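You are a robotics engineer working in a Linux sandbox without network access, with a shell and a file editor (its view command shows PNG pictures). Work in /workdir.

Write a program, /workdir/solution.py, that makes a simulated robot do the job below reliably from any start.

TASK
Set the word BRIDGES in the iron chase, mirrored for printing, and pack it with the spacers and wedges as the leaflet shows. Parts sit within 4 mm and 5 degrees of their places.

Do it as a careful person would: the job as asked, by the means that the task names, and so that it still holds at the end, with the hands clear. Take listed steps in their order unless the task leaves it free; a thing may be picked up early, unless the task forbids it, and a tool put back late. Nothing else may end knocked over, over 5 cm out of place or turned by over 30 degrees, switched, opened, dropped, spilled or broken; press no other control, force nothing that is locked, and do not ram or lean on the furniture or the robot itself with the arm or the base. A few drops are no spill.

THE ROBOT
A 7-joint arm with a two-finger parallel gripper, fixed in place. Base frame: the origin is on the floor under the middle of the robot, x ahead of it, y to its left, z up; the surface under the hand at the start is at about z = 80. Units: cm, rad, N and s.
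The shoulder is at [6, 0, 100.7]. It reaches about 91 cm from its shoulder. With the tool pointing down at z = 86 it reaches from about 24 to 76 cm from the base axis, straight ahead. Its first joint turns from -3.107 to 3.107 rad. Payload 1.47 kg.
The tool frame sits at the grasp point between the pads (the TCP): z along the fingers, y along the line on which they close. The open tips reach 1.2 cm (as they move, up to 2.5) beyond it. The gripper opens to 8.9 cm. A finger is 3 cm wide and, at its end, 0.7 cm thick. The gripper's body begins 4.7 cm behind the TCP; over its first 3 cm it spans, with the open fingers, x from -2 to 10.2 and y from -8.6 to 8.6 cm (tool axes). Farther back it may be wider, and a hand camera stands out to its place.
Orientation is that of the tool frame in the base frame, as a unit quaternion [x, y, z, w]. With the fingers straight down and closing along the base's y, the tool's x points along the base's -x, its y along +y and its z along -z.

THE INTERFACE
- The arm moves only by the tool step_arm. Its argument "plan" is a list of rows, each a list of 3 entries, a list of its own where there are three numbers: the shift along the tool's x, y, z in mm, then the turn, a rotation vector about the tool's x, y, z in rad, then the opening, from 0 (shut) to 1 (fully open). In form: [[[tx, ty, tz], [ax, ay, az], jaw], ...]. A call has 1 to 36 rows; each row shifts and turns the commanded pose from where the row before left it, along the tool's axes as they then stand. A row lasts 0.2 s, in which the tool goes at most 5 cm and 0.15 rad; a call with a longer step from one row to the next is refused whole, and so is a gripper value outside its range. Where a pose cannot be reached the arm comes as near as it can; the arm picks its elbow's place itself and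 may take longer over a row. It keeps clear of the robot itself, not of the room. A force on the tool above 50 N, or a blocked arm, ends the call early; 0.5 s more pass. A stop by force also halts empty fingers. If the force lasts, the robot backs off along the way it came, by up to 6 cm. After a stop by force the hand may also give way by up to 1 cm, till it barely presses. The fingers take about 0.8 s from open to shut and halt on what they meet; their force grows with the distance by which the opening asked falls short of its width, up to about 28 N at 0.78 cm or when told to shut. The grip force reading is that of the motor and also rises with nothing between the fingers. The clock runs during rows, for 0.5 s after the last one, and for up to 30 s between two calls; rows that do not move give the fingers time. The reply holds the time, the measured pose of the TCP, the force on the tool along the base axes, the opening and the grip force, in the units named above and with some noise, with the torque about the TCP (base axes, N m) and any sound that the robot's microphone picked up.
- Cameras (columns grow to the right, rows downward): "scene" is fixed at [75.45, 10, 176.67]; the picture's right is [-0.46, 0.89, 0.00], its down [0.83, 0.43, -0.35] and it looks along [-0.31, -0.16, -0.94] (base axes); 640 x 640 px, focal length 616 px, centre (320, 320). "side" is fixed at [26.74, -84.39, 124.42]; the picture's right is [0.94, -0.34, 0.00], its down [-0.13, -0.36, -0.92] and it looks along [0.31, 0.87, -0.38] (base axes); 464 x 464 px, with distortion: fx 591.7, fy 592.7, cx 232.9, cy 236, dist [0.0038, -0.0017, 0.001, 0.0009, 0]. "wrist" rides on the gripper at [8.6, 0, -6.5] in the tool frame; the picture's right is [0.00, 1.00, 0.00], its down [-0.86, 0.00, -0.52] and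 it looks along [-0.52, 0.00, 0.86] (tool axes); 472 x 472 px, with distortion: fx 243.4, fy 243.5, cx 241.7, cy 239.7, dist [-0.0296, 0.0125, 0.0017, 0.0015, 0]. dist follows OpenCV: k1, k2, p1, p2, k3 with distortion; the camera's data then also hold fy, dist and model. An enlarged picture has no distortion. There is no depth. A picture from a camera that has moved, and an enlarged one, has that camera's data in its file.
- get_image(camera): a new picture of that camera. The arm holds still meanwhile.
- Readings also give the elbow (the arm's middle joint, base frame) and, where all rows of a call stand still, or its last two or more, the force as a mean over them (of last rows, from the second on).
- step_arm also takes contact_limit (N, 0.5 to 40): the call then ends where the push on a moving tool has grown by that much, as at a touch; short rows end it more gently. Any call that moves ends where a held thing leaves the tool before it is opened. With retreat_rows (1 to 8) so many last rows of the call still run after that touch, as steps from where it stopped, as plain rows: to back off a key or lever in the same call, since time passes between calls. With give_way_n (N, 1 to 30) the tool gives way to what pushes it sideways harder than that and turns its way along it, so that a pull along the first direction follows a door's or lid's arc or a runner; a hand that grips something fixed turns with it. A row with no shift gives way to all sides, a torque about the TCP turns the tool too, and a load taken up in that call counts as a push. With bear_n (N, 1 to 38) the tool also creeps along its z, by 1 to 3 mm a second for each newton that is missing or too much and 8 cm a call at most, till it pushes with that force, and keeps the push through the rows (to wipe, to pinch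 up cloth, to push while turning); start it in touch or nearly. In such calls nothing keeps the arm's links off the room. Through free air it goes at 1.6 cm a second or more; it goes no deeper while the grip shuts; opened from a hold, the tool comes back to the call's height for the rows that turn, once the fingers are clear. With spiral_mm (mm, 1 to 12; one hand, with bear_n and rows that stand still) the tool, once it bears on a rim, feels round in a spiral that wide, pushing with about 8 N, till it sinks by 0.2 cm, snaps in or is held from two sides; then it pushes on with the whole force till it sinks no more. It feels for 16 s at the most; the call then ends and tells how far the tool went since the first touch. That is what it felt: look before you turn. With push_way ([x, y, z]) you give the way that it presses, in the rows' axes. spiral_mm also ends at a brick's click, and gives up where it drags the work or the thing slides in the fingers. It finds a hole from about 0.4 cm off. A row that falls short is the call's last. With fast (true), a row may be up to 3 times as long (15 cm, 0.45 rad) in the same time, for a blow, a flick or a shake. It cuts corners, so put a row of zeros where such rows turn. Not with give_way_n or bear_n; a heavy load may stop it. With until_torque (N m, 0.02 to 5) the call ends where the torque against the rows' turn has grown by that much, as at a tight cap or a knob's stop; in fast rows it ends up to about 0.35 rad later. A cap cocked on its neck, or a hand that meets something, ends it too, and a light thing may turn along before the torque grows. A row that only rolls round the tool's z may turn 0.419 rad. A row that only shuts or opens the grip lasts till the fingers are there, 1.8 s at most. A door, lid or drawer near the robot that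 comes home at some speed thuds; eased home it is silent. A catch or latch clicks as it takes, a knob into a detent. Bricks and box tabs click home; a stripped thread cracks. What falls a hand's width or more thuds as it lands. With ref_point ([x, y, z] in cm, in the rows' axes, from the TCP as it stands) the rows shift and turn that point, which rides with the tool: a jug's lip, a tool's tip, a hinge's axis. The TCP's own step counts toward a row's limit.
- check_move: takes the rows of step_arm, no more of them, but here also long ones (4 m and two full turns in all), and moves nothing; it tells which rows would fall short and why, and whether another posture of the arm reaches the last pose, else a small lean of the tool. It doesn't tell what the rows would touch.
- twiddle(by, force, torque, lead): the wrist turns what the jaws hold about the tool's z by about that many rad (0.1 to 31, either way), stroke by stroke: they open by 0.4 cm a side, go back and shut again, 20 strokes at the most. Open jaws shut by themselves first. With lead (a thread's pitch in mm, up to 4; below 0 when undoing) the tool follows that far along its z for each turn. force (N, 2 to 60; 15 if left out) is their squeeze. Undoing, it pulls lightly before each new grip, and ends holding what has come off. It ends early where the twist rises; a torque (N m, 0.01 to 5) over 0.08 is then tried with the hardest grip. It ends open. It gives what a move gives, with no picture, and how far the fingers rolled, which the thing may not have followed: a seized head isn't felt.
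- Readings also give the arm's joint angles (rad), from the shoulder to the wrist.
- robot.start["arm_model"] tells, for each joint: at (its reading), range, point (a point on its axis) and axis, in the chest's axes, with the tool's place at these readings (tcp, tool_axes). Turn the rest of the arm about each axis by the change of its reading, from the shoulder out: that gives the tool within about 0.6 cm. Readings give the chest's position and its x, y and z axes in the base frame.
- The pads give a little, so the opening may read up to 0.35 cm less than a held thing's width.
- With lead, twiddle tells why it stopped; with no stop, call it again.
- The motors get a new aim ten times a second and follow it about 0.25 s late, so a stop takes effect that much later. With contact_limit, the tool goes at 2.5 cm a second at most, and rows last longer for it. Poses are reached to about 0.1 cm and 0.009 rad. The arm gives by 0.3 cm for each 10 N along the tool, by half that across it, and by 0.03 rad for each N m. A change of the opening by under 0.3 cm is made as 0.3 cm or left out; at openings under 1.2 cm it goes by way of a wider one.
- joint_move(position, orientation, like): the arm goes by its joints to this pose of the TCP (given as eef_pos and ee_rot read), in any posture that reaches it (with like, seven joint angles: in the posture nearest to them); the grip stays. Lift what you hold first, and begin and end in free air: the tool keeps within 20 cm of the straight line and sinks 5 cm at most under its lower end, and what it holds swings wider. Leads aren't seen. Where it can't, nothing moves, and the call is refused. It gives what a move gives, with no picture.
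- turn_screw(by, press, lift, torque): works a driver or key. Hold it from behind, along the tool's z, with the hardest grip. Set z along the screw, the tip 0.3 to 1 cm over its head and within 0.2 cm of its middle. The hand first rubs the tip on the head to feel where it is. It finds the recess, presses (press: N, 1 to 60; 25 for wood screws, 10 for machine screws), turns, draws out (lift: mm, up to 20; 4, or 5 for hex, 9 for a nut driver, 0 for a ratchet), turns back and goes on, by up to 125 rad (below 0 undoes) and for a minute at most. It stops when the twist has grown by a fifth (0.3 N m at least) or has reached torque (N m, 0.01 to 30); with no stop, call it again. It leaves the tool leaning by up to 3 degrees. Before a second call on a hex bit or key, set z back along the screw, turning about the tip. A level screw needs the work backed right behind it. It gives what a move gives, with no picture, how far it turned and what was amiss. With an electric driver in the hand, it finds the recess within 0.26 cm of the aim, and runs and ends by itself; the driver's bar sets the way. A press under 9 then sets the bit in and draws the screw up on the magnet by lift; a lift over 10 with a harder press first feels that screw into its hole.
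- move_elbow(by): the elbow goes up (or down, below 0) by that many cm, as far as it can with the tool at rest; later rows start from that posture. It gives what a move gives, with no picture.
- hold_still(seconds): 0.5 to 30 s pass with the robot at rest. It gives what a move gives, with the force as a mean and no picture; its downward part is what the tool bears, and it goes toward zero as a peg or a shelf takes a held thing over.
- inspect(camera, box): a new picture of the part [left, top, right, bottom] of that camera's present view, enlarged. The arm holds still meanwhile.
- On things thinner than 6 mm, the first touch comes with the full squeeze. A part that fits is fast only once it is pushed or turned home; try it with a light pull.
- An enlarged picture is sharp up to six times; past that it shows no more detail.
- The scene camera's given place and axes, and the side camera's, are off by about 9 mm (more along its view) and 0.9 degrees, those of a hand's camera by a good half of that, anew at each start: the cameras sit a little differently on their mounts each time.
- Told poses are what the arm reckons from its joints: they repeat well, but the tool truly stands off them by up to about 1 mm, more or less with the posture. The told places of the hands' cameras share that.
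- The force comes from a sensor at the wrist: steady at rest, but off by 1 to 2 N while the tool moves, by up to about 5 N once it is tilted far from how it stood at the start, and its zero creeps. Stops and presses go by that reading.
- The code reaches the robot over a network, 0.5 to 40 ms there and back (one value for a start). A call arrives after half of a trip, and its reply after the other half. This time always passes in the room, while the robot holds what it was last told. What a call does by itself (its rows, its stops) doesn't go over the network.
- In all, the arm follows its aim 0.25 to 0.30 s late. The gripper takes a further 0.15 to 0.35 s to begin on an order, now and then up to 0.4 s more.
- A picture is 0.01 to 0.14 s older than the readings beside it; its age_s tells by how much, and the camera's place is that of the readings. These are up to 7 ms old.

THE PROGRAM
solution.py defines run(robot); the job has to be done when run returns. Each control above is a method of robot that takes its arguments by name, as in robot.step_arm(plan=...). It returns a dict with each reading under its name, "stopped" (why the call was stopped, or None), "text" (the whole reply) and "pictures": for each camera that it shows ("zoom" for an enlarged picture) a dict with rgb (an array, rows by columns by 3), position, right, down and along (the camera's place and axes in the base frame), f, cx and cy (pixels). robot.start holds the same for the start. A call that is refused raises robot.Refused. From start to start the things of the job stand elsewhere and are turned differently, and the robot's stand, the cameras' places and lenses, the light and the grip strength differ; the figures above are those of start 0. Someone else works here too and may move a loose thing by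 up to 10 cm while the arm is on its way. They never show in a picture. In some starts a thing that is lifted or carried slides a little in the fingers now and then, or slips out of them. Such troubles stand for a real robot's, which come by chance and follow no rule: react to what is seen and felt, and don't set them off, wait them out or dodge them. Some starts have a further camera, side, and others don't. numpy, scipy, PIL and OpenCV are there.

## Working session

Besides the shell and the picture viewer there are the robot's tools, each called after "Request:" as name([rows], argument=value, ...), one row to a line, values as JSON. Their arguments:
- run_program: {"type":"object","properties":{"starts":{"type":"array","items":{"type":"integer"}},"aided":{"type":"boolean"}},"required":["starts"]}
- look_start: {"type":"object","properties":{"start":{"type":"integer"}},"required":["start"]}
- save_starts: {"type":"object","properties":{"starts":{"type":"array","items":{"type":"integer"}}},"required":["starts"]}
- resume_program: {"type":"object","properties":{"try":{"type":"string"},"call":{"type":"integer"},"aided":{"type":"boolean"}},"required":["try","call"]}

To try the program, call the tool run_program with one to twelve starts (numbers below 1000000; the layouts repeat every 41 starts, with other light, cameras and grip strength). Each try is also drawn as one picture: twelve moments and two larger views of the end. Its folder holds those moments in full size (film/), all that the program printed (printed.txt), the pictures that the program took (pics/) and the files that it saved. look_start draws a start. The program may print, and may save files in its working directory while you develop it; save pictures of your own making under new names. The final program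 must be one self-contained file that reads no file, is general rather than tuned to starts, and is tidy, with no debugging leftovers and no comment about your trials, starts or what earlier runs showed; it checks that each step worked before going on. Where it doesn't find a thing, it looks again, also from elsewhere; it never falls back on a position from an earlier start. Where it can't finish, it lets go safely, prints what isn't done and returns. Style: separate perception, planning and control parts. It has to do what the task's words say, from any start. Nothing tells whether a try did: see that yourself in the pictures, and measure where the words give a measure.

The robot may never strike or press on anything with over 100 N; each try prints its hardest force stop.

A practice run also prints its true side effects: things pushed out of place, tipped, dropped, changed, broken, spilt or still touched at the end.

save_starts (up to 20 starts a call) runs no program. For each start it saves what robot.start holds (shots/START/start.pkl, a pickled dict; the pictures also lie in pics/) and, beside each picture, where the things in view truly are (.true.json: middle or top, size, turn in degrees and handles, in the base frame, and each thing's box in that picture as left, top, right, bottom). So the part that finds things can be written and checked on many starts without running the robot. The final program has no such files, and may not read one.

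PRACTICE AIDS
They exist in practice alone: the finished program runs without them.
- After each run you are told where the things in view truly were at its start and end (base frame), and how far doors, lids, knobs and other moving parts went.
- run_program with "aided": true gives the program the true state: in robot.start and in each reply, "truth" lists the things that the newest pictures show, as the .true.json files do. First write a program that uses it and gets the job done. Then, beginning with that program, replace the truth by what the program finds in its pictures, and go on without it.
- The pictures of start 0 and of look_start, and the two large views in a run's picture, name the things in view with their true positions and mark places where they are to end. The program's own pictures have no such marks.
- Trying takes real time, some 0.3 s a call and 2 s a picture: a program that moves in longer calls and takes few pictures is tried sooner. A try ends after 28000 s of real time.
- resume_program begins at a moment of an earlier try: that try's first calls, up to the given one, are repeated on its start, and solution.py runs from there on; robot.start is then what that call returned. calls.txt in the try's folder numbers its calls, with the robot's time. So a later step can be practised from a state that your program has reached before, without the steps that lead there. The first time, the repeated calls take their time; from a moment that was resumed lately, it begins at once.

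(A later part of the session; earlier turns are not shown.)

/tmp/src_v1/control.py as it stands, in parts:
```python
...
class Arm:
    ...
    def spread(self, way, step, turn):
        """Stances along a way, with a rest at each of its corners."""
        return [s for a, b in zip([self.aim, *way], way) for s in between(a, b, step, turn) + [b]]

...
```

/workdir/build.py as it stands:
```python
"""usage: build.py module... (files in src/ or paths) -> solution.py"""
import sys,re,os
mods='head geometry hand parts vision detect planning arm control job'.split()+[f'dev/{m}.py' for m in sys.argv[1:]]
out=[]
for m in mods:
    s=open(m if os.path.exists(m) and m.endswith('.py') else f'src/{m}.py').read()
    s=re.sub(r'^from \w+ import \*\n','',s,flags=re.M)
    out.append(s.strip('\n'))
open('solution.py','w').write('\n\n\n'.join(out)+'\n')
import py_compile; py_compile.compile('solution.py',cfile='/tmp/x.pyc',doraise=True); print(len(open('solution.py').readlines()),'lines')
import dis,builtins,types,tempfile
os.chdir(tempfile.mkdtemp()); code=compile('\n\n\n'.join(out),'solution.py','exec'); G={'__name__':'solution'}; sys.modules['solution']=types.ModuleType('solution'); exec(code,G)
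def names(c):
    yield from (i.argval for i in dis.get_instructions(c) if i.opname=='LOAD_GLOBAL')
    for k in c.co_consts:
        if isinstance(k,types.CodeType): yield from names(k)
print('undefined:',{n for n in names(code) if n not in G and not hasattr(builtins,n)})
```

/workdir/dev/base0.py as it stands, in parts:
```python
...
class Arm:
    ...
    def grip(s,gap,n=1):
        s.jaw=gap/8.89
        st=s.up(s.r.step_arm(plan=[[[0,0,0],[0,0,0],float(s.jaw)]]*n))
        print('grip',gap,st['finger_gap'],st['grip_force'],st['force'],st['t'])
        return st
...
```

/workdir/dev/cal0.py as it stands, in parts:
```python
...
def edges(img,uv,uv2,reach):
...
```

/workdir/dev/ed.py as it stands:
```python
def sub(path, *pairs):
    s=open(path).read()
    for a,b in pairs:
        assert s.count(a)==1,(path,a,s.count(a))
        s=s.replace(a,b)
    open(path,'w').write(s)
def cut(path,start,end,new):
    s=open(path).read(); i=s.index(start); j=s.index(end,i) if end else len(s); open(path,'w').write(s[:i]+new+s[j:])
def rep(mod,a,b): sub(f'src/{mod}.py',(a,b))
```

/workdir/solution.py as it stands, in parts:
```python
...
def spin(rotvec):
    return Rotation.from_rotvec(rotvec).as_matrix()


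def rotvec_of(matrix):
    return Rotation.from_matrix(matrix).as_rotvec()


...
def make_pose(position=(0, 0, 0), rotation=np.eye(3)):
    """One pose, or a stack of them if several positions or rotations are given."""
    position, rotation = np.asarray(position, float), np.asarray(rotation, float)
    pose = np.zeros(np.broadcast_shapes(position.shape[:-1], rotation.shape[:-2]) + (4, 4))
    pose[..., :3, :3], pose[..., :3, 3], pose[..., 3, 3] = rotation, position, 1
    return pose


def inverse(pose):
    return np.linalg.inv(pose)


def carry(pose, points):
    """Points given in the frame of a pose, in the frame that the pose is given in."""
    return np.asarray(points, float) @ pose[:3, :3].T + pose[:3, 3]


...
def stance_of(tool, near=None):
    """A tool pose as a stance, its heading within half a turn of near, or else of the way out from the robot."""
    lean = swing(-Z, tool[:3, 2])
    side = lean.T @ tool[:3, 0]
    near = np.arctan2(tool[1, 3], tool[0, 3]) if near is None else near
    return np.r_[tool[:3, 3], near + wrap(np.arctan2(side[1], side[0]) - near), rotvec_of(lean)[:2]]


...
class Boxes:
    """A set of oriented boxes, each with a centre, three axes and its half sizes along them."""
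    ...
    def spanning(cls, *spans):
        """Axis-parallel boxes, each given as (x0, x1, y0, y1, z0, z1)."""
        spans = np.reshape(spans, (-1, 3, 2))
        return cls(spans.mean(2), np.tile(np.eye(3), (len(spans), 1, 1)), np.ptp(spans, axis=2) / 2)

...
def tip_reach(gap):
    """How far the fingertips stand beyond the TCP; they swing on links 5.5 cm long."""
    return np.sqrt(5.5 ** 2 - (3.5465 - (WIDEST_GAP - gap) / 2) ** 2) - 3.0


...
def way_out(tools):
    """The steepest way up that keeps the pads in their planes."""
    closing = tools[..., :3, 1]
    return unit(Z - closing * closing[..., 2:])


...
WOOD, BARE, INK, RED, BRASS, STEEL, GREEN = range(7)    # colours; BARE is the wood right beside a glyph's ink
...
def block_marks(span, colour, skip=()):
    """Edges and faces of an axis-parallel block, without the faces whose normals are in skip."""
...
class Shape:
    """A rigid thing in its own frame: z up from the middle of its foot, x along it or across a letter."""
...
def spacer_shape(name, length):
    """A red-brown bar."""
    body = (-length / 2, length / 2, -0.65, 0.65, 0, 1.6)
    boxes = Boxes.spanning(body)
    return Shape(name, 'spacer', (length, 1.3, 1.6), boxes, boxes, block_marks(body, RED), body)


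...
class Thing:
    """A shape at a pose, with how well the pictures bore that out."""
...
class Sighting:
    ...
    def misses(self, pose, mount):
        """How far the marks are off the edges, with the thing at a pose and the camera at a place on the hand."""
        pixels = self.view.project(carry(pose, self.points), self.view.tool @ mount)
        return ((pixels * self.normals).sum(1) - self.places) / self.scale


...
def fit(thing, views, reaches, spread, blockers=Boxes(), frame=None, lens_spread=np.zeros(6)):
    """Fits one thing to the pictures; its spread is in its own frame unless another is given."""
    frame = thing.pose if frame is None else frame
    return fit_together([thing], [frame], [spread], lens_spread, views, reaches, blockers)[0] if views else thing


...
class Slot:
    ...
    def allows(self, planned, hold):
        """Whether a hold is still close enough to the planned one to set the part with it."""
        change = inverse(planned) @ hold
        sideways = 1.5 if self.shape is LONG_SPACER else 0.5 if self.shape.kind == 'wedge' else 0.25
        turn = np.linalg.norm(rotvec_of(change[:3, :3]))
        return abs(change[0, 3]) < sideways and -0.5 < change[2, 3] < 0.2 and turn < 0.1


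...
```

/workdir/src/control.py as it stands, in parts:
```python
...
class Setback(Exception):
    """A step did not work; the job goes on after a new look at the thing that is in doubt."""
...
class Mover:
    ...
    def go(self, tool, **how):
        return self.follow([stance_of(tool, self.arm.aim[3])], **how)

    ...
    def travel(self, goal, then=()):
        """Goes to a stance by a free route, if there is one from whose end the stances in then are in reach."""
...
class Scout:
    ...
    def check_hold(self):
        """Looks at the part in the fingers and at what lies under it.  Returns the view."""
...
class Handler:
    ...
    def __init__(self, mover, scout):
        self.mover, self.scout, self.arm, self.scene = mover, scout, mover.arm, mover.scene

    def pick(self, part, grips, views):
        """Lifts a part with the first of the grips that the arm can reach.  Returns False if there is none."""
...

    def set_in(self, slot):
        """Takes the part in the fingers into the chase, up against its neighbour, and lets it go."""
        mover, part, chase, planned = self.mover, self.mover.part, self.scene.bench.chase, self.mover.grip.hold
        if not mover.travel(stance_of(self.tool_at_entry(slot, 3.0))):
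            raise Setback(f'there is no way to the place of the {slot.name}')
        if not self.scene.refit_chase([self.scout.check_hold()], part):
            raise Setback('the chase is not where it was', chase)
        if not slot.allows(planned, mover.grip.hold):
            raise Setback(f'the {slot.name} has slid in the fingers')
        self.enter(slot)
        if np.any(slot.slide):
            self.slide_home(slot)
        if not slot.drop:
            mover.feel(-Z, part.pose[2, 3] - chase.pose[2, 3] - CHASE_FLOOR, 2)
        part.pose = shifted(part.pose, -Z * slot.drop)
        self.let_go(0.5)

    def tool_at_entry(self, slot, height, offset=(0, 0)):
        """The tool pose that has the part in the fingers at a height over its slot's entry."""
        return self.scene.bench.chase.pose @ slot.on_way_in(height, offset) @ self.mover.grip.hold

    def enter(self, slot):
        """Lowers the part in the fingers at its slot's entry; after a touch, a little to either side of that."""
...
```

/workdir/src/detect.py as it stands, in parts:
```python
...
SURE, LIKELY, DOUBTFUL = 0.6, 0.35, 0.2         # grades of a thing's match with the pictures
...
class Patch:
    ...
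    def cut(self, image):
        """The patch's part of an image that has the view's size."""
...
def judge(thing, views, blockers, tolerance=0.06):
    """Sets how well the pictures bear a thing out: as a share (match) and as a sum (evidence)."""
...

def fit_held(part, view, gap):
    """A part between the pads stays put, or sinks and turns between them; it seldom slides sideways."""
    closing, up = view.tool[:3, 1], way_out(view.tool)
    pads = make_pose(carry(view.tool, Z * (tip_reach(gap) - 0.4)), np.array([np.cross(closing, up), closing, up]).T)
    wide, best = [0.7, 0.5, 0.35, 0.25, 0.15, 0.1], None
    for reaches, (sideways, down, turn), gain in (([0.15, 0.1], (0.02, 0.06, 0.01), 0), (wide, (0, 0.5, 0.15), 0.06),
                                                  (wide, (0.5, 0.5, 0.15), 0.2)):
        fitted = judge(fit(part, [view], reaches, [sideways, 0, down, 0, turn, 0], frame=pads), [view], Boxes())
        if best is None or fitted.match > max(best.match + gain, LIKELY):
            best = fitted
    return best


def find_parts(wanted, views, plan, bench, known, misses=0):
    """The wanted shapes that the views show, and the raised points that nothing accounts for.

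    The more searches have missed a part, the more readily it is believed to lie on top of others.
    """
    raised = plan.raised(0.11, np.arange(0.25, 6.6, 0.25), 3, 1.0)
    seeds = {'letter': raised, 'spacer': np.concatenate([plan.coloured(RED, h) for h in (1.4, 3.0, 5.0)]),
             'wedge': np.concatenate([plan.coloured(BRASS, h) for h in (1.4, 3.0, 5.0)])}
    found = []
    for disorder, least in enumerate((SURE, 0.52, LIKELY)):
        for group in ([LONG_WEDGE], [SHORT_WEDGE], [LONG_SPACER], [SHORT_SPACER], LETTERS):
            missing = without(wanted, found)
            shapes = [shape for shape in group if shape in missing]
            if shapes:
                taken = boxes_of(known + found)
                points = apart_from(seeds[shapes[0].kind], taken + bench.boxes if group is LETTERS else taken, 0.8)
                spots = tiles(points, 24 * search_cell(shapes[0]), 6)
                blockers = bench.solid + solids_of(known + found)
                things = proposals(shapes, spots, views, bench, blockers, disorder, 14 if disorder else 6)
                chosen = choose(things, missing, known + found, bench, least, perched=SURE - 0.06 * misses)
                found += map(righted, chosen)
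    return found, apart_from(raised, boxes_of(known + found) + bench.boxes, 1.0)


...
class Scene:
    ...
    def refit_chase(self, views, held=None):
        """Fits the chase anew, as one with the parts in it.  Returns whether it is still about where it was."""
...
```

```bash
cd /workdir; cat > /tmp/e4.py <<'EOF'
import sys; sys.path.insert(0,'dev')
from ed import *
cut('src/detect.py','def fit_held(part','def find_parts(','''def fit_held(part, view, gap):
    """A part between the pads stays put, or sinks and turns between them; it seldom slides any other way.

    The fits have a little play across the pads for the camera's own errors; that is taken out again.
    """
    closing, up = view.tool[:3, 1], way_out(view.tool)
    pads = make_pose(carry(view.tool, Z * (tip_reach(gap) - 0.4)), np.array([np.cross(closing, up), closing, up]).T)
    held = inverse(pads) @ part.pose

    def trial(sink, turn, reaches, spread):
        start = Thing(part.shape, pads @ make_pose(-sink * Z, spin(turn * Y)) @ held)
        fitted = fit(start, [view], reaches, [spread[0], 0.08, spread[1], 0, spread[2], 0.015], frame=pads)
        return judge(fitted, [view], Boxes())

    def slide_of(thing):
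        slide = inverse(pads) @ thing.pose @ inverse(held)
        return make_pose(slide[:3, 3] * (X + Z), spin(rotvec_of(slide[:3, :3]) * Y))

    best = trial(0, 0, [0.15, 0.1], (0.03, 0.05, 0.01))
    sunk = [trial(sink, turn, [0.25, 0.15, 0.1], (0.06, 0.2, 0.06))
            for sink in (0, 0.25, 0.5) for turn in (0, -0.1, 0.1)]
    sunk = max((thing for thing in sunk if slide_of(thing)[2, 3] < 0.12), key=lambda t: t.match, default=best)
    for rival, gain in ((sunk, 0.06), (trial(0, 0, [0.7, 0.5, 0.35, 0.25, 0.15, 0.1], (0.5, 0.5, 0.15)), 0.2)):
        best = rival if rival.match > max(best.match + gain, LIKELY) else best
    return replace(best, pose=pads @ slide_of(best) @ held)


''')
rep('parts','''    """A red-brown bar."""
    body = (-length / 2, length / 2, -0.65, 0.65, 0, 1.6)
    boxes = Boxes.spanning(body)
    return Shape(name, 'spacer', (length, 1.3, 1.6), boxes, boxes, block_marks(body, RED), body)
''','''    """A red-brown bar with slightly rounded edges."""
    body = (-length / 2, length / 2, -0.65, 0.65, 0, 1.6)
    boxes, marks = Boxes.spanning(body), block_marks(np.add(body, [0.012, -0.012] * 3), RED)
    return Shape(name, 'spacer', (length, 1.3, 1.6), boxes, boxes, marks, body)
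''')
rep('control','''        self.mover, self.scout, self.arm, self.scene = mover, scout, mover.arm, mover.scene
''','''        self.mover, self.scout, self.arm, self.scene = mover, scout, mover.arm, mover.scene
        self.slides = 0     # how many times in a row a part has seemed to slide too far in the fingers
''')
cut('src/control.py','    def set_in(self, slot)','        self.enter(slot)','''    def set_in(self, slot):
        """Takes the part in the fingers into the chase, up against its neighbour, and lets it go."""
        mover, part, chase, planned = self.mover, self.mover.part, self.scene.bench.chase, self.mover.grip.hold
        if not mover.travel(stance_of(self.tool_at_entry(slot, 3.0))):
            raise Setback(f'there is no way to the place of the {slot.name}')
        if not self.scene.refit_chase([self.scout.check_hold()], part):
            raise Setback('the chase is not where it was', chase)
        self.judge_slide(slot, planned)
''')
rep('control','''    def tool_at_entry(self''','''    def judge_slide(self, slot, planned):
        """A part that has slid too far is a setback.  If it seems so time after time, touch alone has to guide it."""
        self.slides = 0 if slot.allows(planned, self.mover.grip.hold) else self.slides + 1
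        if self.slides > 3:
            self.mover.grip.hold, self.slides = planned, 0
        elif self.slides:
            raise Setback(f'the {slot.name} has slid in the fingers')

    def tool_at_entry(self''')
EOF
python3 /tmp/e4.py; python3 build.py; awk 'length>120' solution.py; timeout 560 python3 dev/u18.py
```

```text
2434 lines
undefined: set()
        return np.concatenate([sighting.misses(pose, mount) for pose, group in zip(poses, groups) for sighting in group])
015_start8 805 short spacer [-0.09 -0.31  1.23  0.77 -0.1  -0.36  1.56  0.77] prior [-0.03 -0.02 -0.07] 0 0
018_start10 505 letter S [-0.08  0.03  4.5   0.89 -0.06  0.02  3.17  0.89] prior [ 0.02  0.01 -0.03] 90 90
018_start15 367 letter E [-0.07 -0.09 15.55  0.3  -0.09  0.25 16.27  0.19] prior [-0.07 -0.01 -0.08] 16 0
019_start0 647 short spacer [ 0.03 -0.15  5.77  0.49  0.02 -0.19  6.4   0.5 ] prior [0.1  0.   0.04] 29 29
letters 240 rms [0.05 0.06 1.09] bad 2 m 0.66 | slid rms [0.06 0.08 1.55] bad 4
long sp 85 rms [0.09 0.06 0.4 ] bad 0 m 0.9 | slid rms [0.1  0.2  1.27] bad 12
other 126 rms [0.05 0.07 0.88] bad 2 m 0.74 | slid rms [0.05 0.1  1.48] bad 6
cpu each 0.17492706488359203
```

```bash
cd /workdir; cat > /tmp/e5.py <<'EOF'
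import sys; sys.path.insert(0,'dev')
from ed import *
rep('vision','''        return np.concatenate([sighting.misses(pose, mount) for pose, group in zip(poses, groups) for sighting in group])
''','''        return np.concatenate([seen.misses(pose, mount) for pose, group in zip(poses, groups) for seen in group])
''')
EOF
python3 /tmp/e5.py; python3 build.py; awk 'length>120' solution.py; rm -rf /tmp/src_v6; cp -r src /tmp/src_v6; python3 build.py trace; cat dev/chaos.py | head -40
```

```text
2434 lines
undefined: set()
2522 lines
undefined: set()
from job import *
# practice only: lets parts fall out of the fingers on the way, to exercise the recovery
import zlib
_C = dict(left=4, rng=None, last=None)
_follow = Mover.follow
def _chaos(s, way, **how):
    if _C['rng'] is None: _C['rng'] = np.random.default_rng(zlib.crc32(s.arm.robot.start['pictures']['wrist']['rgb'].tobytes()))
    rng = _C['rng']
    if s.part and how.get('step') == 3.0 and _C['left'] and rng.random() < {'letter': .17, 'spacer': .4, 'wedge': .45}[s.part.shape.kind] * (.3 if s.part.shape is _C['last'] else 1):
        _C['left'] -= 1; _C['last'] = s.part.shape; arm = s.arm
        st = arm.spread(way, 3.0, .14); n = int(rng.integers(1, len(st) + 1)); st = st[max(0, 0):n][:34]
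        rows = arm.rows(st); k = max(len(rows) - 2, 0)
        for r in rows[k:]: r[2] = min((s.grip.width + .8) / WIDEST_GAP, 1)
        arm.read(arm.robot.step_arm(plan=rows + [[[0, 0, 0], [0, 0, 0], rows[-1][2]]] * 2)); arm.aim = st[-1]
        _log('CHAOS drop', s.part.shape.name, arm.aim); print('chaos', s.part.shape.name)
        arm.follow([arm.aim + [0, 0, 2.5, 0, 0, 0]]) if setattr(arm, 'opening', s.grip.width + .8) is None else 0
        arm.set_gap(0)
        return _follow(s, [arm.aim])
    return _follow(s, way, **how)
Mover.follow = _chaos
```

Request:
run_program(starts=[21,22,24,62,63,54], aided=true)

```text
start 21: the program ran to its end; ended at 1292 s after 907 calls; force stops 0; side effects: none; picture: runs/023_start21/film.png
truly, at the start (base frame, cm): long spacer middle [60.6, -27.8, 82.3], turned -90.0 degrees; letter b block middle [45.4, 17.7, 82.7], turned 113.0 degrees; letter r block middle [56.9, 23.0, 82.7], turned 180.0 degrees; letter i block middle [53.4, 12.2, 82.7], turned -27.0 degrees; letter d block middle [48.9, 31.7, 82.0], turned 170.0 degrees; letter g block middle [50.9, 21.3, 82.7], turned 159.0 degrees; letter e block middle [66.2, 23.3, 81.2], turned 172.0 degrees; letter s block middle [48.8, -18.3, 82.7], turned -23.0 degrees; short spacer middle [48.2, -34.6, 82.3], turned 83.0 degrees; long spacer middle [55.9, -27.8, 82.3], turned -90.0 degrees; short wedge middle [48.1, 5.7, 83.4], turned 81.0 degrees; long wedge middle [47.5, -9.1, 83.4], turned -90.0 degrees; typesetting board middle [54.1, -4.1, 80.7], turned -90.0 degrees; iron chase middle [57.3, -4.1, 82.1], turned -90.0 degrees
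truly, at the end (base frame, cm): long spacer middle [60.8, -4.0, 82.7], turned -90.0 degrees; letter b block middle [58.1, -12.8, 83.1], turned -90.0 degrees; letter r block middle [58.1, -10.1, 83.1], turned -90.0 degrees; letter i block middle [58.1, -8.1, 83.1], turned -90.0 degrees; letter d block middle [58.1, -6.1, 83.1], turned -90.0 degrees; letter g block middle [58.1, -3.2, 83.1], turned -90.0 degrees; letter e block middle [58.1, -0.7, 83.1], turned -90.0 degrees; letter s block middle [58.1, 1.6, 83.1], turned 90.0 degrees; short spacer middle [58.1, 3.5, 82.7], turned 0.0 degrees; long spacer middle [55.4, -4.1, 82.7], turned 91.0 degrees; short wedge middle [57.9, 5.1, 83.8], turned 0.0 degrees; long wedge middle [53.9, -4.1, 83.8], turned -90.0 degrees; typesetting board middle [54.1, -4.1, 80.7], turned -90.0 degrees; iron chase middle [57.3, -4.1, 82.1], turned -90.0 degrees; printing forme leaflet middle [74.4, -5.5, 93.3], turned -90.0 degrees
truly, parts that move: label printer print key slides from 0 (shut) to 3 (open) mm: -0 at the start, -0 to -0 on the way, -0 at the end; booklet stapler lever turns from 0 (shut) to 48 (open) degrees: -0 at the start, -0 to -0 on the way, -0 at the end; label printer delete key slides from 0 (shut) to 3 (open) mm: -0 at the start, -0 to -0 on the way, -0 at the end; embossing press lever turns from 0 (shut) to 48 (open) degrees: -0 at the start, -0 to -0 on the way, -0 at the end
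Looking again: something is in the way of the near spacer.
Looking again: something is in the way of the near spacer.
BRIDGES is set and packed.
calls 907 t 1291.8 cpu 240

start 22: the program ran to its end; ended at 842 s after 604 calls; force stops 0; side effects: none; picture: runs/023_start22/film.png
truly, at the start (base frame, cm): long spacer middle [65.6, -17.8, 82.3], turned -90.0 degrees; letter b block middle [50.4, 29.4, 82.7], turned -117.0 degrees; letter r block middle [73.9, 31.0, 81.2], turned -127.0 degrees; letter i block middle [59.0, 23.9, 82.7], turned -162.0 degrees; letter d block middle [50.1, 37.5, 82.7], turned 33.0 degrees; letter g block middle [54.6, 22.9, 82.7], turned -87.0 degrees; letter e block middle [66.3, 30.1, 82.7], turned -82.0 degrees; letter s block middle [54.9, -18.0, 82.7], turned -142.0 degrees; short spacer middle [53.8, -23.7, 82.3], turned -16.0 degrees; long spacer middle [60.9, -17.8, 82.3], turned -90.0 degrees; short wedge middle [52.5, 13.4, 83.4], turned -90.0 degrees; long wedge middle [52.5, 0.9, 83.4], turned -90.0 degrees; typesetting board middle [59.1, 5.9, 80.7], turned -90.0 degrees; iron chase middle [62.3, 5.9, 82.1], turned -90.0 degrees; printing forme leaflet middle [79.4, 4.5, 93.3], turned -90.0 degrees; booklet middle [65.0, -41.0, 80.3], turned -97.0 degrees
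truly, at the end (base frame, cm): long spacer middle [65.8, 5.9, 82.7], turned -90.0 degrees; letter b block middle [63.1, -2.8, 83.1], turned -90.0 degrees; letter r block middle [63.1, -0.1, 83.1], turned -90.0 degrees; letter i block middle [63.1, 1.9, 83.1], turned -90.0 degrees; letter d block middle [63.1, 3.9, 83.1], turned -90.0 degrees; letter g block middle [63.1, 6.8, 83.1], turned -90.0 degrees; letter e block middle [63.1, 9.4, 83.1], turned -90.0 degrees; letter s block middle [63.1, 11.7, 83.1], turned -90.0 degrees; short spacer middle [63.1, 13.5, 82.7], turned 0.0 degrees; long spacer middle [60.4, 5.9, 82.7], turned -89.0 degrees; short wedge middle [63.0, 15.2, 83.8], turned 0.0 degrees; long wedge middle [59.0, 5.9, 83.8], turned -90.0 degrees; typesetting board middle [59.1, 5.9, 80.7], turned -90.0 degrees; iron chase middle [62.3, 5.9, 82.1], turned -90.0 degrees; printing forme leaflet middle [79.4, 4.5, 93.3], turned -90.0 degrees
truly, parts that move: label printer print key slides from 0 (shut) to 3 (open) mm: -0 at the start, -0 to -0 on the way, -0 at the end; booklet stapler lever turns from 0 (shut) to 48 (open) degrees: -0 at the start, -0 to -0 on the way, -0 at the end; embossing press lever turns from 0 (shut) to 48 (open) degrees: -0 at the start, -0 to -0 on the way, -0 at the end
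BRIDGES is set and packed.
calls 604 t 842.4 cpu 448

start 24: the program ran to its end; ended at 1005 s after 695 calls; force stops 0; side effects: none; picture: runs/023_start24/film.png
truly, at the start (base frame, cm): long spacer middle [65.6, -17.8, 82.3], turned -90.0 degrees; letter b block middle [51.9, 33.5, 82.7], turned -29.0 degrees; letter r block middle [66.1, 39.2, 82.7], turned 43.0 degrees; letter i block middle [58.4, 22.9, 82.7], turned 161.0 degrees; letter d block middle [46.9, 37.5, 81.2], turned -47.0 degrees; letter g block middle [49.8, 24.8, 82.7], turned -90.0 degrees; letter e block middle [59.5, 29.6, 82.7], turned -113.0 degrees; letter s block middle [51.5, -12.8, 82.7], turned -151.0 degrees; short spacer middle [70.4, -22.6, 80.6], turned 61.0 degrees; long spacer middle [50.9, -26.3, 82.3], turned -4.0 degrees; short wedge middle [52.5, 13.4, 83.4], turned -90.0 degrees; long wedge middle [52.5, 0.9, 83.4], turned -90.0 degrees
truly, at the end (base frame, cm): long spacer middle [65.8, 5.9, 82.7], turned -90.0 degrees; letter b block middle [63.1, -2.8, 83.1], turned -90.0 degrees; letter r block middle [63.1, -0.2, 83.1], turned -90.0 degrees; letter i block middle [63.1, 1.8, 83.1], turned 90.0 degrees; letter d block middle [63.1, 3.9, 83.1], turned -90.0 degrees; letter g block middle [63.1, 6.7, 83.1], turned -90.0 degrees; letter e block middle [63.1, 9.3, 83.1], turned -90.0 degrees; letter s block middle [63.1, 11.6, 83.1], turned -90.0 degrees; short spacer middle [63.1, 13.5, 82.7], turned 0.0 degrees; long spacer middle [60.4, 5.9, 82.7], turned -89.0 degrees; short wedge middle [63.0, 15.1, 83.8], turned 180.0 degrees; long wedge middle [59.0, 5.9, 83.8], turned -90.0 degrees; typesetting board middle [59.1, 5.9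, 80.7], turned -90.0 degrees; iron chase middle [62.3, 5.9, 82.1], turned -90.0 degrees; printing forme leaflet middle [79.4, 4.5, 93.3], turned -90.0 degrees
truly, parts that move: label printer print key slides from 0 (shut) to 3 (open) mm: -0 at the start, -0 to -0 on the way, -0 at the end; booklet stapler lever turns from 0 (shut) to 48 (open) degrees: -0 at the start, -0 to -0 on the way, -0 at the end; label printer delete key slides from 0 (shut) to 3 (open) mm: -0 at the start, -0 to -0 on the way, -0 at the end
Looking again: the short spacer slipped out.
BRIDGES is set and packed.
calls 695 t 1004.6 cpu 262

start 62: the program ran to its end; ended at 826 s after 559 calls; force stops 0; side effects: none; picture: runs/023_start62/film.png
truly, at the start (base frame, cm): long spacer middle [60.6, -27.8, 82.3], turned -90.0 degrees; letter b block middle [45.4, 17.7, 82.7], turned 113.0 degrees; letter r block middle [56.9, 23.0, 82.7], turned 180.0 degrees; letter i block middle [53.4, 12.2, 82.7], turned -27.0 degrees; letter d block middle [48.9, 31.7, 82.0], turned 170.0 degrees; letter g block middle [50.9, 21.3, 82.7], turned 159.0 degrees; letter e block middle [66.2, 23.3, 81.2], turned 172.0 degrees; letter s block middle [48.8, -18.3, 82.7], turned -23.0 degrees; short spacer middle [48.2, -34.6, 82.3], turned 83.0 degrees; long spacer middle [55.9, -27.8, 82.3], turned -90.0 degrees; short wedge middle [48.1, 5.7, 83.4], turned 81.0 degrees; long wedge middle [47.5, -9.1, 83.4], turned -90.0 degrees; typesetting board middle [54.1, -4.1, 80.7], turned -90.0 degrees; iron chase middle [57.3, -4.1, 82.1], turned -90.0 degrees; printing forme leaflet middle [74.4, -5.5, 93.3], turned -90.0 degrees
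truly, at the end (base frame, cm): long spacer middle [60.8, -4.1, 82.7], turned -90.0 degrees; letter b block middle [58.1, -12.8, 83.1], turned -90.0 degrees; letter r block middle [58.1, -10.1, 83.1], turned -90.0 degrees; letter i block middle [58.1, -8.1, 83.1], turned -90.0 degrees; letter d block middle [58.1, -6.1, 83.1], turned -90.0 degrees; letter g block middle [58.1, -3.2, 83.1], turned -90.0 degrees; letter e block middle [58.1, -0.7, 83.1], turned -90.0 degrees; letter s block middle [58.1, 1.6, 83.1], turned 90.0 degrees; short spacer middle [58.1, 3.5, 82.7], turned 0.0 degrees; long spacer middle [55.4, -4.1, 82.7], turned -89.0 degrees; short wedge middle [58.0, 5.0, 83.8], turned 0.0 degrees; long wedge middle [53.9, -4.1, 83.8], turned -90.0 degrees; typesetting board middle [54.1, -4.1, 80.7], turned -90.0 degrees; iron chase middle [57.3, -4.1, 82.1], turned -90.0 degrees; printing forme leaflet middle [74.4, -5.5, 93.3], turned -90.0 degrees
truly, parts that move: label printer print key slides from 0 (shut) to 3 (open) mm: -0 at the start, -0 to -0 on the way, -0 at the end; booklet stapler lever turns from 0 (shut) to 48 (open) degrees: -0 at the start, -0 to -0 on the way, -0 at the end
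BRIDGES is set and packed.
calls 559 t 825.8 cpu 207

start 63: the program did not end by itself; ended at 104 s after 101 calls; force stops 0; side effects: none; picture: runs/023_start63/film.png
truly, at the start (base frame, cm): long spacer middle [65.6, -17.8, 82.3], turned -90.0 degrees; letter b block middle [50.4, 29.4, 82.7], turned -118.0 degrees; letter r block middle [73.9, 31.0, 81.2], turned -127.0 degrees; letter i block middle [59.0, 23.9, 82.7], turned -162.0 degrees; letter d block middle [50.1, 37.5, 82.7], turned 33.0 degrees; letter g block middle [54.6, 22.9, 82.7], turned -87.0 degrees; letter e block middle [66.3, 30.1, 82.7], turned -82.0 degrees; letter s block middle [54.9, -18.0, 82.7], turned -142.0 degrees; short spacer middle [53.8, -23.7, 82.3], turned -16.0 degrees; long spacer middle [60.9, -17.8, 82.3], turned -90.0 degrees; short wedge middle [52.5, 13.4, 83.4], turned -90.0 degrees; long wedge middle [52.5, 0.9, 83.4], turned -90.0 degrees
truly, at the end (base frame, cm): long spacer middle [65.6, -17.8, 82.3], turned -90.0 degrees; letter b block middle [50.4, 29.4, 82.7], turned -118.0 degrees; letter r block middle [73.9, 31.0, 81.2], turned -127.0 degrees; letter i block middle [59.0, 23.9, 82.7], turned -162.0 degrees; letter d block middle [50.1, 37.5, 82.7], turned 33.0 degrees; letter g block middle [54.6, 22.9, 82.7], turned -87.0 degrees; letter e block middle [66.3, 30.1, 82.7], turned -82.0 degrees; letter s block middle [54.9, -18.0, 82.7], turned -142.0 degrees; short spacer middle [53.8, -23.7, 82.3], turned -16.0 degrees; long spacer middle [60.9, -17.8, 82.3], turned -90.0 degrees; short wedge middle [52.5, 13.4, 83.4], turned -90.0 degrees; long wedge middle [52.5, 0.9, 83.4], turned -90.0 degrees; booklet middle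 [65.0, -41.0, 80.3], turned -97.0 degrees; booklet middle [65.0, -41.0, 80.1], turned -86.0 degrees
truly, parts that move: label printer print key slides from 0 (shut) to 3 (open) mm: -0 at the start, -0 to -0 on the way, -0 at the end; booklet stapler lever turns from 0 (shut) to 48 (open) degrees: -0 at the start, -0 to -0 on the way, -0 at the end

start 54: the program ran to its end; ended at 988 s after 679 calls; force stops 0; side effects: none; picture: runs/023_start54/film.png
truly, at the start (base frame, cm): long spacer middle [60.6, -27.8, 82.3], turned -90.0 degrees; letter b block middle [46.0, 23.7, 82.7], turned 73.0 degrees; letter r block middle [58.2, 21.0, 82.7], turned 79.0 degrees; letter i block middle [58.6, 12.9, 82.7], turned -88.0 degrees; letter d block middle [41.3, 29.6, 81.4], turned 27.0 degrees; letter g block middle [49.6, 12.9, 82.7], turned -87.0 degrees; letter e block middle [68.4, 21.9, 81.2], turned -93.0 degrees; letter s block middle [46.5, -35.2, 82.7], turned -33.0 degrees; short spacer middle [48.9, -20.7, 82.3], turned -15.0 degrees; long spacer middle [55.9, -27.8, 82.3], turned -90.0 degrees; short wedge middle [47.6, 7.3, 83.4], turned -65.0 degrees; long wedge middle [47.5, -9.1, 83.4], turned -90.0 degrees; typesetting board middle [54.1, -4.1, 80.7], turned -90.0 degrees; booklet middle [60.0, -51.0, 80.3], turned -97.0 degrees; booklet middle [60.0, -51.0, 80.1], turned -86.0 degrees; iron chase middle [57.3, -4.1, 82.1], turned -90.0 degrees
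truly, at the end (base frame, cm): long spacer middle [60.8, -4.1, 82.7], turned -90.0 degrees; letter b block middle [58.1, -12.8, 83.1], turned -90.0 degrees; letter r block middle [58.1, -10.1, 83.1], turned -90.0 degrees; letter i block middle [58.1, -8.1, 83.1], turned -90.0 degrees; letter d block middle [58.1, -6.1, 83.1], turned -90.0 degrees; letter g block middle [58.1, -3.2, 83.1], turned -90.0 degrees; letter e block middle [58.1, -0.7, 83.1], turned -90.0 degrees; letter s block middle [58.1, 1.6, 83.1], turned -90.0 degrees; short spacer middle [58.1, 3.5, 82.7], turned 0.0 degrees; long spacer middle [55.4, -4.0, 82.7], turned -89.0 degrees; short wedge middle [58.0, 5.1, 83.8], turned 0.0 degrees; long wedge middle [53.9, -4.0, 83.8], turned -90.0 degrees; typesetting board middle [54.1, -4.1, 80.7], turned -90.0 degrees; iron chase middle [57.3, -4.1, 82.1], turned -90.0 degrees; printing forme leaflet middle [74.4, -5.5, 93.3], turned -90.0 degrees
truly, parts that move: label printer print key slides from 0 (shut) to 3 (open) mm: -0 at the start, -0 to -0 on the way, -0 at the end; hole punch lever turns from 0 (shut) to 48 (open) degrees: -0 at the start, -0 to -0 on the way, -0 at the end
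BRIDGES is set and packed.
calls 679 t 987.8 cpu 453
```

```bash
cd /workdir; ls -la runs/023_start63 | head -30; cat runs/023_start63/printed.txt; cat runs/023_start63/trace.txt | tail -30; tail -8 runs/023_start63/calls.txt | cut -c1-250; free -m; dmesg 2>/dev/null | tail -5; cat /sys/fs/cgroup/memory.max /sys/fs/cgroup/memory.peak /sys/fs/cgroup/memory.events 2>/dev/null; df -h /workdir /tmp
```

```text
total 1256
drwxr-xr-x  4 agent agent    4096 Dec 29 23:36 .
drwxr-xr-x 78 agent agent    4096 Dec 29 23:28 ..
-rw-r--r--  1 agent agent    1929 Jan  1  1970 calls.txt
drwxr-xr-x  2 agent agent    4096 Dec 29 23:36 film
-rw-r--r--  1 agent agent 1130207 Jan  1  1970 film.png
drwxr-xr-x  2 agent agent    4096 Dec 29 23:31 pics
-rw-r--r--  1 agent agent       0 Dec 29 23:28 printed.txt
-rw-r--r--  1 agent agent  129150 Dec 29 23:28 solution.py
-rw-r--r--  1 agent agent     334 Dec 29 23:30 trace.txt
   0     0 find_bench
   4     9  joint_move [ 0.  -0.4 -0.   1.9 -0.   1.7  0. ]
  37    49  chase [62.26  5.89 82.1 ] yaw -90 tilt 0 m0.92/41 true-off [-0.04 -0.01  0.  ] yaw -90.0 tilt 0
  37    49  board [59.04  5.89 80.7 ] yaw -90 tilt 0 m0.67/25
  37    49  leaflet [69.71  4.49 93.2 ] yaw -90 tilt 0 m0.76/12
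  37    49 survey
94 99.4 s check_move
95 101.3 s step_arm
96 101.3 s inspect
97 101.4 s inspect
98 101.4 s check_move
99 103.8 s step_arm
100 103.8 s inspect
101 103.8 s inspect
               total        used        free      shared  buff/cache   available
Mem:            3984         296        3769          13          86        3688
Swap:              0           0           0
Filesystem      Size  Used Avail Use% Mounted on
/dev/vda        252G  5.7G   76G   7% /
/dev/vda        252G  5.7G   76G   7% /
```

```bash
cd /workdir; head -40 runs/023_start22/trace.txt | cut -c1-200; echo; grep -n "near spacer" runs/023_start21/trace.txt | cut -c1-220 | head -30
```

```text
   0     0 find_bench
   4     9  joint_move [-0.  -0.4  0.   1.9  0.   1.7  0. ]
  37    48  chase [62.29  5.96 82.25] yaw -89 tilt 0 m0.85/37 true-off [-0.01  0.06  0.15] yaw -90.0 tilt 0
  37    48  board [59.08  5.89 80.85] yaw -89 tilt 0 m0.76/29
  37    48  leaflet [69.78  4.58 93.35] yaw -89 tilt 0 m0.80/12
  37    48 survey
 101   104  letter G [54.56 22.85 82.72] yaw -86 tilt 1 m0.61/18 true-off [-0.04 -0.05  0.02] yaw -87.0 tilt 0
 101   104  long wedge [52.46  0.73 83.65] yaw 90 tilt 0 m0.52/10 true-off [-0.04 -0.17  0.25] yaw -90.0 tilt 0
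 101   104  long spacer [ 60.77 -17.93  82.76] yaw -90 tilt 2 m0.56/9 true-off [-0.13 -0.13  0.46] yaw -90.0 tilt 0
 101   104  short spacer [ 53.76 -23.91  82.51] yaw -16 tilt 2 m0.56/6 true-off [-0.04 -0.21  0.21] yaw -16.0 tilt 0
 101   104  letter D [50.04 37.38 82.76] yaw 34 tilt 1 m0.57/15 true-off [-0.06 -0.12  0.06] yaw 33.0 tilt 0
 101   104  letter B [50.33 29.3  82.76] yaw -117 tilt 1 m0.54/14 true-off [-0.07 -0.1   0.06] yaw -117.0 tilt 0
 101   104  letter E [66.33 30.1  82.75] yaw -82 tilt 1 m0.55/13 true-off [0.03 0.   0.05] yaw -82.0 tilt 0
 101   104  short wedge [52.4  13.25 83.5 ] yaw 90 tilt 1 m0.45/5 true-off [-0.1  -0.15  0.1 ] yaw -90.0 tilt 0
 101   104  long spacer [ 65.51 -17.92  82.68] yaw -90 tilt 2 m0.46/6 true-off [-0.09 -0.12  0.38] yaw -90.0 tilt 0
 101   104  letter R [73.97 31.07 81.04] yaw -127 tilt 1 m0.47/10 true-off [ 0.07  0.07 -0.16] yaw -127.0 tilt 0
 101   104  letter I [58.98 23.9  82.74] yaw -162 tilt 0 m0.52/9 true-off [-0.02  0.    0.04] yaw -162.0 tilt 0
 101   104  letter S [ 54.82 -18.19  82.7 ] yaw 39 tilt 1 m0.41/8 true-off [-0.08 -0.19 -0.  ] yaw -142.0 tilt 0
 101   104  clutter [[78.0, 46.0]] 1
 101   104 advance far spacer long spacer
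 101   104  examine long spacer
 107   139   long spacer [ 65.65 -17.97  82.35] yaw -90 tilt 0 m0.83/20 true-off [ 0.05 -0.17  0.05] yaw -90.0 tilt 0 2 views
 107   139  pick long spacer
 113   150   > 13r lim 4 at [65.65, -17.93, 84.94] F [0.0, 0.1, 0.5] gap 2.48 
 115   153   gap 1.28 open 2.5 stance [ 65.65 -17.94  87.94   1.57  -0.     0.  ] q [-1.1  1.3  1.6  1.4 -1.3  1.6 -1.3]
 115   153  set_in far spacer
 118   156   held [ 0.07  0.   -0.03] [0.  1.4 0. ] long spacer [63.96  6.39 86.28] yaw -90 tilt 4 m0.90/9 true-off [ 0.06 -0.11  0.08] yaw -90.0 tilt 3
 118   156   chase True [ 0.12 -0.11] -0.2 m0.86
 120   160   > 10r lim 2.5 at [64.11, 6.12, 86.3] F [0.5, 0.3, 0.1] gap 1.28 
 121   163   > 15r lim 1.3 at [64.07, 5.65, 86.27] F [0.0, 0.8, -0.2] gap 1.28 stopped in row 11: the force on the tool changed by as much as was asked; the commanded pose now lies on the r
 123   166   > 7r lim 3 at [64.06, 5.82, 85.87] F [0.3, 1.3, -0.2] gap 1.28 
 124   167   > 3r lim 2 at [64.12, 5.88, 85.86] F [0.0, 0.1, -0.1] gap 1.28 
 125   169   > 19r lim 2 at [64.16, 5.9, 85.54] F [0.6, -0.2, 0.4] gap 1.28 stopped in row 7: the force on the tool changed by as much as was asked; the commanded pose now lies on the ro
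 127   171   > 14r lim 2 at [64.16, 5.91, 85.56] F [0.0, -0.1, 1.0] gap 1.28 stopped in row 4: the force on the tool changed by as much as was asked; the commanded pose now lies on the ro
 129   173   > 14r lim 2 at [64.17, 5.91, 85.54] F [0.2, 0.1, 1.1] gap 1.28 stopped in row 5: the force on the tool changed by as much as was asked; the commanded pose now lies on the ro
 132   177  snug long spacer far spacer
 136   181   > 9r lim 3 at [61.7, 5.92, 84.7] F [-0.2, 0.4, 0.2] gap 0.0 
 137   184   > 9r lim 3.2 at [63.45, 5.86, 84.76] F [0.1, 0.6, -0.1] gap 0.0 
 138   186   > 16r lim 1.2 at [63.89, 5.93, 84.75] F [-0.8, 0.5, 0.5] gap 0.0 stopped in row 9: the force on the tool changed by as much as was asked; the commanded pose now lies on the ro
 139   188  check_forme

233: 508   718 advance near spacer long spacer
239: 522   742  set_in near spacer
246: 533   759  snug long spacer near spacer
252: 546   774   FORME far spacer -0.03,0.03 | B 0.00,0.02 m0.58 | R 0.00,0.02 | I 0.04,0.04 | D 0.07,0.04 | G 0.08,-0.02 m0.64 | E 0.06,0.03 | S 0.09,0.03 | short spacer 0.10,0.14 | near spacer 0.56,-0.01,z0.43 [-0.  2.
253: 546   774 advance near spacer long spacer
258: 552   782  set_aside long spacer near spacer
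268: 569   811 advance near spacer long spacer
274: 583   832  set_in near spacer
283: 604   858   SETBACK something is in the way of the near spacer
292: 619   878 advance near spacer long spacer
298: 633   902  set_in near spacer
305: 644   919  snug long spacer near spacer
311: 657   935   FORME far spacer -0.03,0.02 | B -0.00,0.02 m0.59 | R -0.00,0.02 m0.64 | I 0.04,0.04 m0.64 | D 0.06,0.03 | G 0.08,0.03 m0.64 | E 0.06,0.03 | S 0.09,0.03 | short spacer 0.10,0.13 | near spacer 0.50,-0.06,z
312: 657   935 advance near spacer long spacer
317: 663   943  set_aside long spacer near spacer
327: 680   972 advance near spacer long spacer
333: 694   993  set_in near spacer
342: 715  1019   SETBACK something is in the way of the near spacer
351: 730  1039 advance near spacer long spacer
357: 744  1062  set_in near spacer
364: 755  1079  snug long spacer near spacer
372: 770  1095   FORME far spacer -0.03,0.03 | B 0.00,0.03 m0.60 | R 0.00,0.03 | I 0.04,0.05 | D 0.06,0.04 | G 0.08,0.04 | E 0.07,0.03 | S 0.09,0.04 | short spacer 0.11,0.14 | near spacer -0.55,0.06,z0.48 [-0.  2.  0.] N
373: 770  1095 advance near spacer long spacer
378: 776  1103  set_aside long spacer near spacer
388: 793  1138 advance near spacer long spacer
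394: 807  1152  set_in near spacer
401: 818  1169  snug long spacer near spacer
407: 831  1185   FORME far spacer -0.03,0.02 | B 0.00,0.02 m0.59 | R 0.00,0.03 | I 0.04,0.04 | D 0.06,0.03 | G 0.07,0.03 m0.65 | E 0.07,0.03 | S 0.08,0.04 | short spacer 0.09,0.12 | near spacer -0.04,0.05
424: 866  1228   FORME far spacer -0.03,0.03 | B 0.00,0.02 m0.58 | R 0.00,0.03 | I 0.04,0.04 | D 0.07,0.03 | G 0.08,0.03 | E 0.07,0.03 | S 0.09,0.03 | short spacer 0.10,0.12 | near spacer -0.04,0.04 | long wedge 0.01,0.0
445: 905  1286   FORME far spacer -0.02,0.02 | B -0.01,0.02 | R 0.00,0.02 | I 0.03,0.04 | D 0.06,0.03 | G 0.06,0.03 m0.64 | E 0.07,0.03 | S 0.10,0.03 | short spacer 0.12,0.08 m0.62 | near spacer -0.03,-0.03 m0.62 | long 
```

```bash
cd /workdir; sed -n '233,252p;274,283p;298,311p;357,372p;394,407p' runs/023_start21/trace.txt | cut -c1-200 | sed 's/stopped in row/ST/; s/: the force.*//'
```

```text
 508   718 advance near spacer long spacer
 508   718  examine long spacer
 514   726   long spacer [ 55.93 -28.91  82.36] yaw 90 tilt 0 m0.65/18 true-off [ 0.03 -1.11  0.06] yaw -90.0 tilt 0 2 views
 514   726  pick long spacer
 520   739   > 13r lim 4 at [55.88, -28.89, 85.0] F [0.2, 0.4, 0.6] gap 2.48 
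 522   742   gap 1.3 open 2.5 stance [ 55.9  -28.88  87.98   1.57   0.     0.  ] q [-0.8  0.5  0.4  1.7 -0.2  1.  -2. ]
 522   742  set_in near spacer
 525   745   held [ 0.  0. -0.] [0. 0. 0.] long spacer [54.12 -3.64 86.23] yaw -90 tilt 3 m0.83/8 true-off [ 0.02 -1.14  0.03] yaw -90.0 tilt 3
 525   745   chase True [-0.02 -0.02] -0.0 m0.70
 527   749   > 10r lim 2.5 at [54.18, -3.79, 86.3] F [0.2, 0.5, 0.3] gap 1.3 
 528   753   > 15r lim 1.3 at [54.2, -4.6, 86.23] F [0.3, 0.3, 0.2] gap 1.3 
 529   754   > 7r lim 3 at [54.22, -4.47, 86.12] F [0.7, 0.8, 1.6] gap 1.3 ST 6
 531   756   > 3r lim 2 at [54.15, -4.54, 86.15] F [0.4, 0.0, 3.0] gap 1.3 
 533   759  snug long spacer near spacer
 537   763   > 9r lim 3 at [52.15, -4.51, 85.61] F [0.4, 0.3, 0.8] gap 0.0 
 538   765   > 7r lim 3.2 at [53.55, -4.56, 85.63] F [0.6, 0.5, 0.4] gap 0.0 
 539   768   > 15r lim 1.2 at [54.05, -4.52, 85.62] F [0.7, 0.4, 0.6] gap 0.0 ST 11
 540   770  check_forme
 546   774   chase True [0.02 0.02] 0.0 m0.79
 546   774   FORME far spacer -0.03,0.03 | B 0.00,0.02 m0.58 | R 0.00,0.02 | I 0.04,0.04 | D 0.07,0.04 | G 0.08,-0.02 m0.64 | E 0.06,0.03 | S 0.09,0.03 | short spacer 0.10,0.14 | near spacer 0.56,-0.0
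 583   832  set_in near spacer
 586   835   held [-0.05  0.   -0.02] [ 0.   0.2 -0. ] long spacer [54.19 -3.76 86.25] yaw -90 tilt 3 m0.76/7 true-off [-0.01  1.14  0.15] yaw 90.0 tilt 3
 586   835   chase True [-0.02 -0.02] -0.1 m0.72
 588   840   > 10r lim 2.5 at [54.23, -3.68, 86.65] F [0.3, 0.4, 0.7] gap 1.3 ST 10
 590   842   > 6r lim 2.5 at [54.26, -3.68, 86.62] F [0.4, 0.6, 1.6] gap 1.3 ST 4
 594   846   > 10r lim 2.5 at [54.37, -3.66, 86.65] F [0.6, 0.1, 0.4] gap 1.3 ST 9
 596   849   > 6r lim 2.5 at [54.42, -3.68, 86.61] F [0.2, 0.2, 1.8] gap 1.3 ST 4
 600   854   > 10r lim 2.5 at [54.08, -3.63, 86.6] F [0.4, 0.5, 0.9] gap 1.3 ST 10
 602   856   > 6r lim 2.5 at [54.11, -3.65, 86.56] F [0.1, 0.5, 1.6] gap 1.3 ST 4
 604   858   SETBACK something is in the way of the near spacer
 633   902  set_in near spacer
 636   905   held [ 0.  0. -0.] [0.  0.1 0. ] long spacer [54.22 -3.63 86.28] yaw -90 tilt 3 m0.80/8 true-off [ 0.02 -1.03  0.08] yaw -90.0 tilt 3
 636   905   chase True [-0.01 -0.03] -0.1 m0.59
 638   909   > 10r lim 2.5 at [54.2, -3.73, 86.38] F [0.5, 0.4, 0.6] gap 1.3 
 639   912   > 15r lim 1.3 at [54.2, -4.58, 86.35] F [0.6, 0.4, 0.4] gap 1.3 
 640   914   > 7r lim 3 at [54.26, -4.5, 86.15] F [0.7, 0.5, 1.4] gap 1.3 ST 6
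 642   916   > 4r lim 2 at [54.17, -4.45, 86.17] F [0.5, 0.1, 1.4] gap 1.3 
 644   919  snug long spacer near spacer
 648   923   > 9r lim 3 at [52.22, -4.39, 85.6] F [0.5, 0.3, 0.8] gap 0.0 
 649   925   > 7r lim 3.2 at [53.55, -4.37, 85.62] F [0.4, 0.5, 0.7] gap 0.0 
 650   928   > 15r lim 1.2 at [54.18, -4.44, 85.64] F [0.4, 0.5, 0.9] gap 0.0 ST 12
 651   930  check_forme
 657   935   chase True [ 0.03 -0.01] 0.0 m0.75
 657   935   FORME far spacer -0.03,0.02 | B -0.00,0.02 m0.59 | R -0.00,0.02 m0.64 | I 0.04,0.04 m0.64 | D 0.06,0.03 | G 0.08,0.03 m0.64 | E 0.06,0.03 | S 0.09,0.03 | short spacer 0.10,0.13 | near spa
 744  1062  set_in near spacer
 747  1066   held [ 0. -0. -0.] [-0.   0.1  0. ] long spacer [54.19 -3.62 86.19] yaw -90 tilt 3 m0.80/8 true-off [ 0.09 -0.92 -0.01] yaw -90.0 tilt 3
 747  1066   chase True [ 0.   -0.03] -0.1 m0.60
 749  1070   > 10r lim 2.5 at [54.22, -3.82, 86.33] F [0.1, 0.7, 0.4] gap 1.3 
 750  1073   > 15r lim 1.3 at [54.2, -4.63, 86.28] F [0.3, 0.7, 0.4] gap 1.3 
 751  1075   > 7r lim 3 at [54.2, -4.59, 86.15] F [0.3, 0.8, 1.2] gap 1.3 ST 6
 753  1077   > 3r lim 2 at [54.2, -4.6, 86.2] F [-0.2, 0.2, 2.9] gap 1.3 
 755  1079  snug long spacer near spacer
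 759  1084   > 9r lim 3 at [52.22, -4.6, 85.46] F [0.0, 0.3, 0.7] gap 0.0 
 760  1086   > 7r lim 3.2 at [53.5, -4.56, 85.53] F [0.2, 0.6, 0.6] gap 0.0 
 761  1087   > 16r lim 1.2 at [53.56, -4.59, 85.51] F [-0.4, 0.8, 0.6] gap 0.0 ST 3
 762  1088   > 15r lim 1.2 at [53.57, -4.58, 85.52] F [-0.2, 0.4, 0.9] gap 0.0 ST 3
 763  1089   > 15r lim 1.2 at [53.57, -4.58, 85.53] F [-0.3, 0.5, 1.0] gap 0.0 ST 3
 764  1091  check_forme
 770  1095   chase True [ 0.01 -0.  ] 0.1 m0.81
 770  1095   FORME far spacer -0.03,0.03 | B 0.00,0.03 m0.60 | R 0.00,0.03 | I 0.04,0.05 | D 0.06,0.04 | G 0.08,0.04 | E 0.07,0.03 | S 0.09,0.04 | short spacer 0.11,0.14 | near spacer -0.55,0.06,z0.48
 807  1152  set_in near spacer
 810  1155   held [ 0.01 -0.   -0.01] [ 0.   0.2 -0. ] long spacer [54.16 -3.69 86.26] yaw -90 tilt 3 m0.92/9 true-off [0.06 0.01 0.06] yaw 90.0 tilt 3
 810  1155   chase True [0. 0.] -0.0 m0.76
 812  1159   > 10r lim 2.5 at [54.19, -3.79, 86.23] F [0.4, 0.5, 0.5] gap 1.3 
 813  1162   > 15r lim 1.3 at [54.2, -4.33, 86.2] F [0.1, 1.0, 0.5] gap 1.3 ST 12
 815  1164   > 7r lim 3 at [54.23, -4.17, 85.78] F [0.2, 1.3, 0.6] gap 1.3 
 816  1166   > 4r lim 2 at [54.22, -4.07, 85.73] F [0.0, 0.1, 0.7] gap 1.3 
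 818  1169  snug long spacer near spacer
 822  1173   > 9r lim 3 at [52.27, -4.05, 85.54] F [0.1, 0.5, 1.1] gap 0.0 
 823  1175   > 7r lim 3.2 at [53.57, -4.05, 85.54] F [0.0, 0.8, 0.8] gap 0.0 
 824  1178   > 15r lim 1.2 at [54.23, -4.03, 85.61] F [-0.3, 0.8, 1.0] gap 0.0 ST 14
 825  1180  check_forme
 831  1185   chase True [-0.01 -0.01] -0.0 m0.84
 831  1185   FORME far spacer -0.03,0.02 | B 0.00,0.02 m0.59 | R 0.00,0.03 | I 0.04,0.04 | D 0.06,0.03 | G 0.07,0.03 m0.65 | E 0.07,0.03 | S 0.08,0.04 | short spacer 0.09,0.12 | near spacer -0.04,0.05
```

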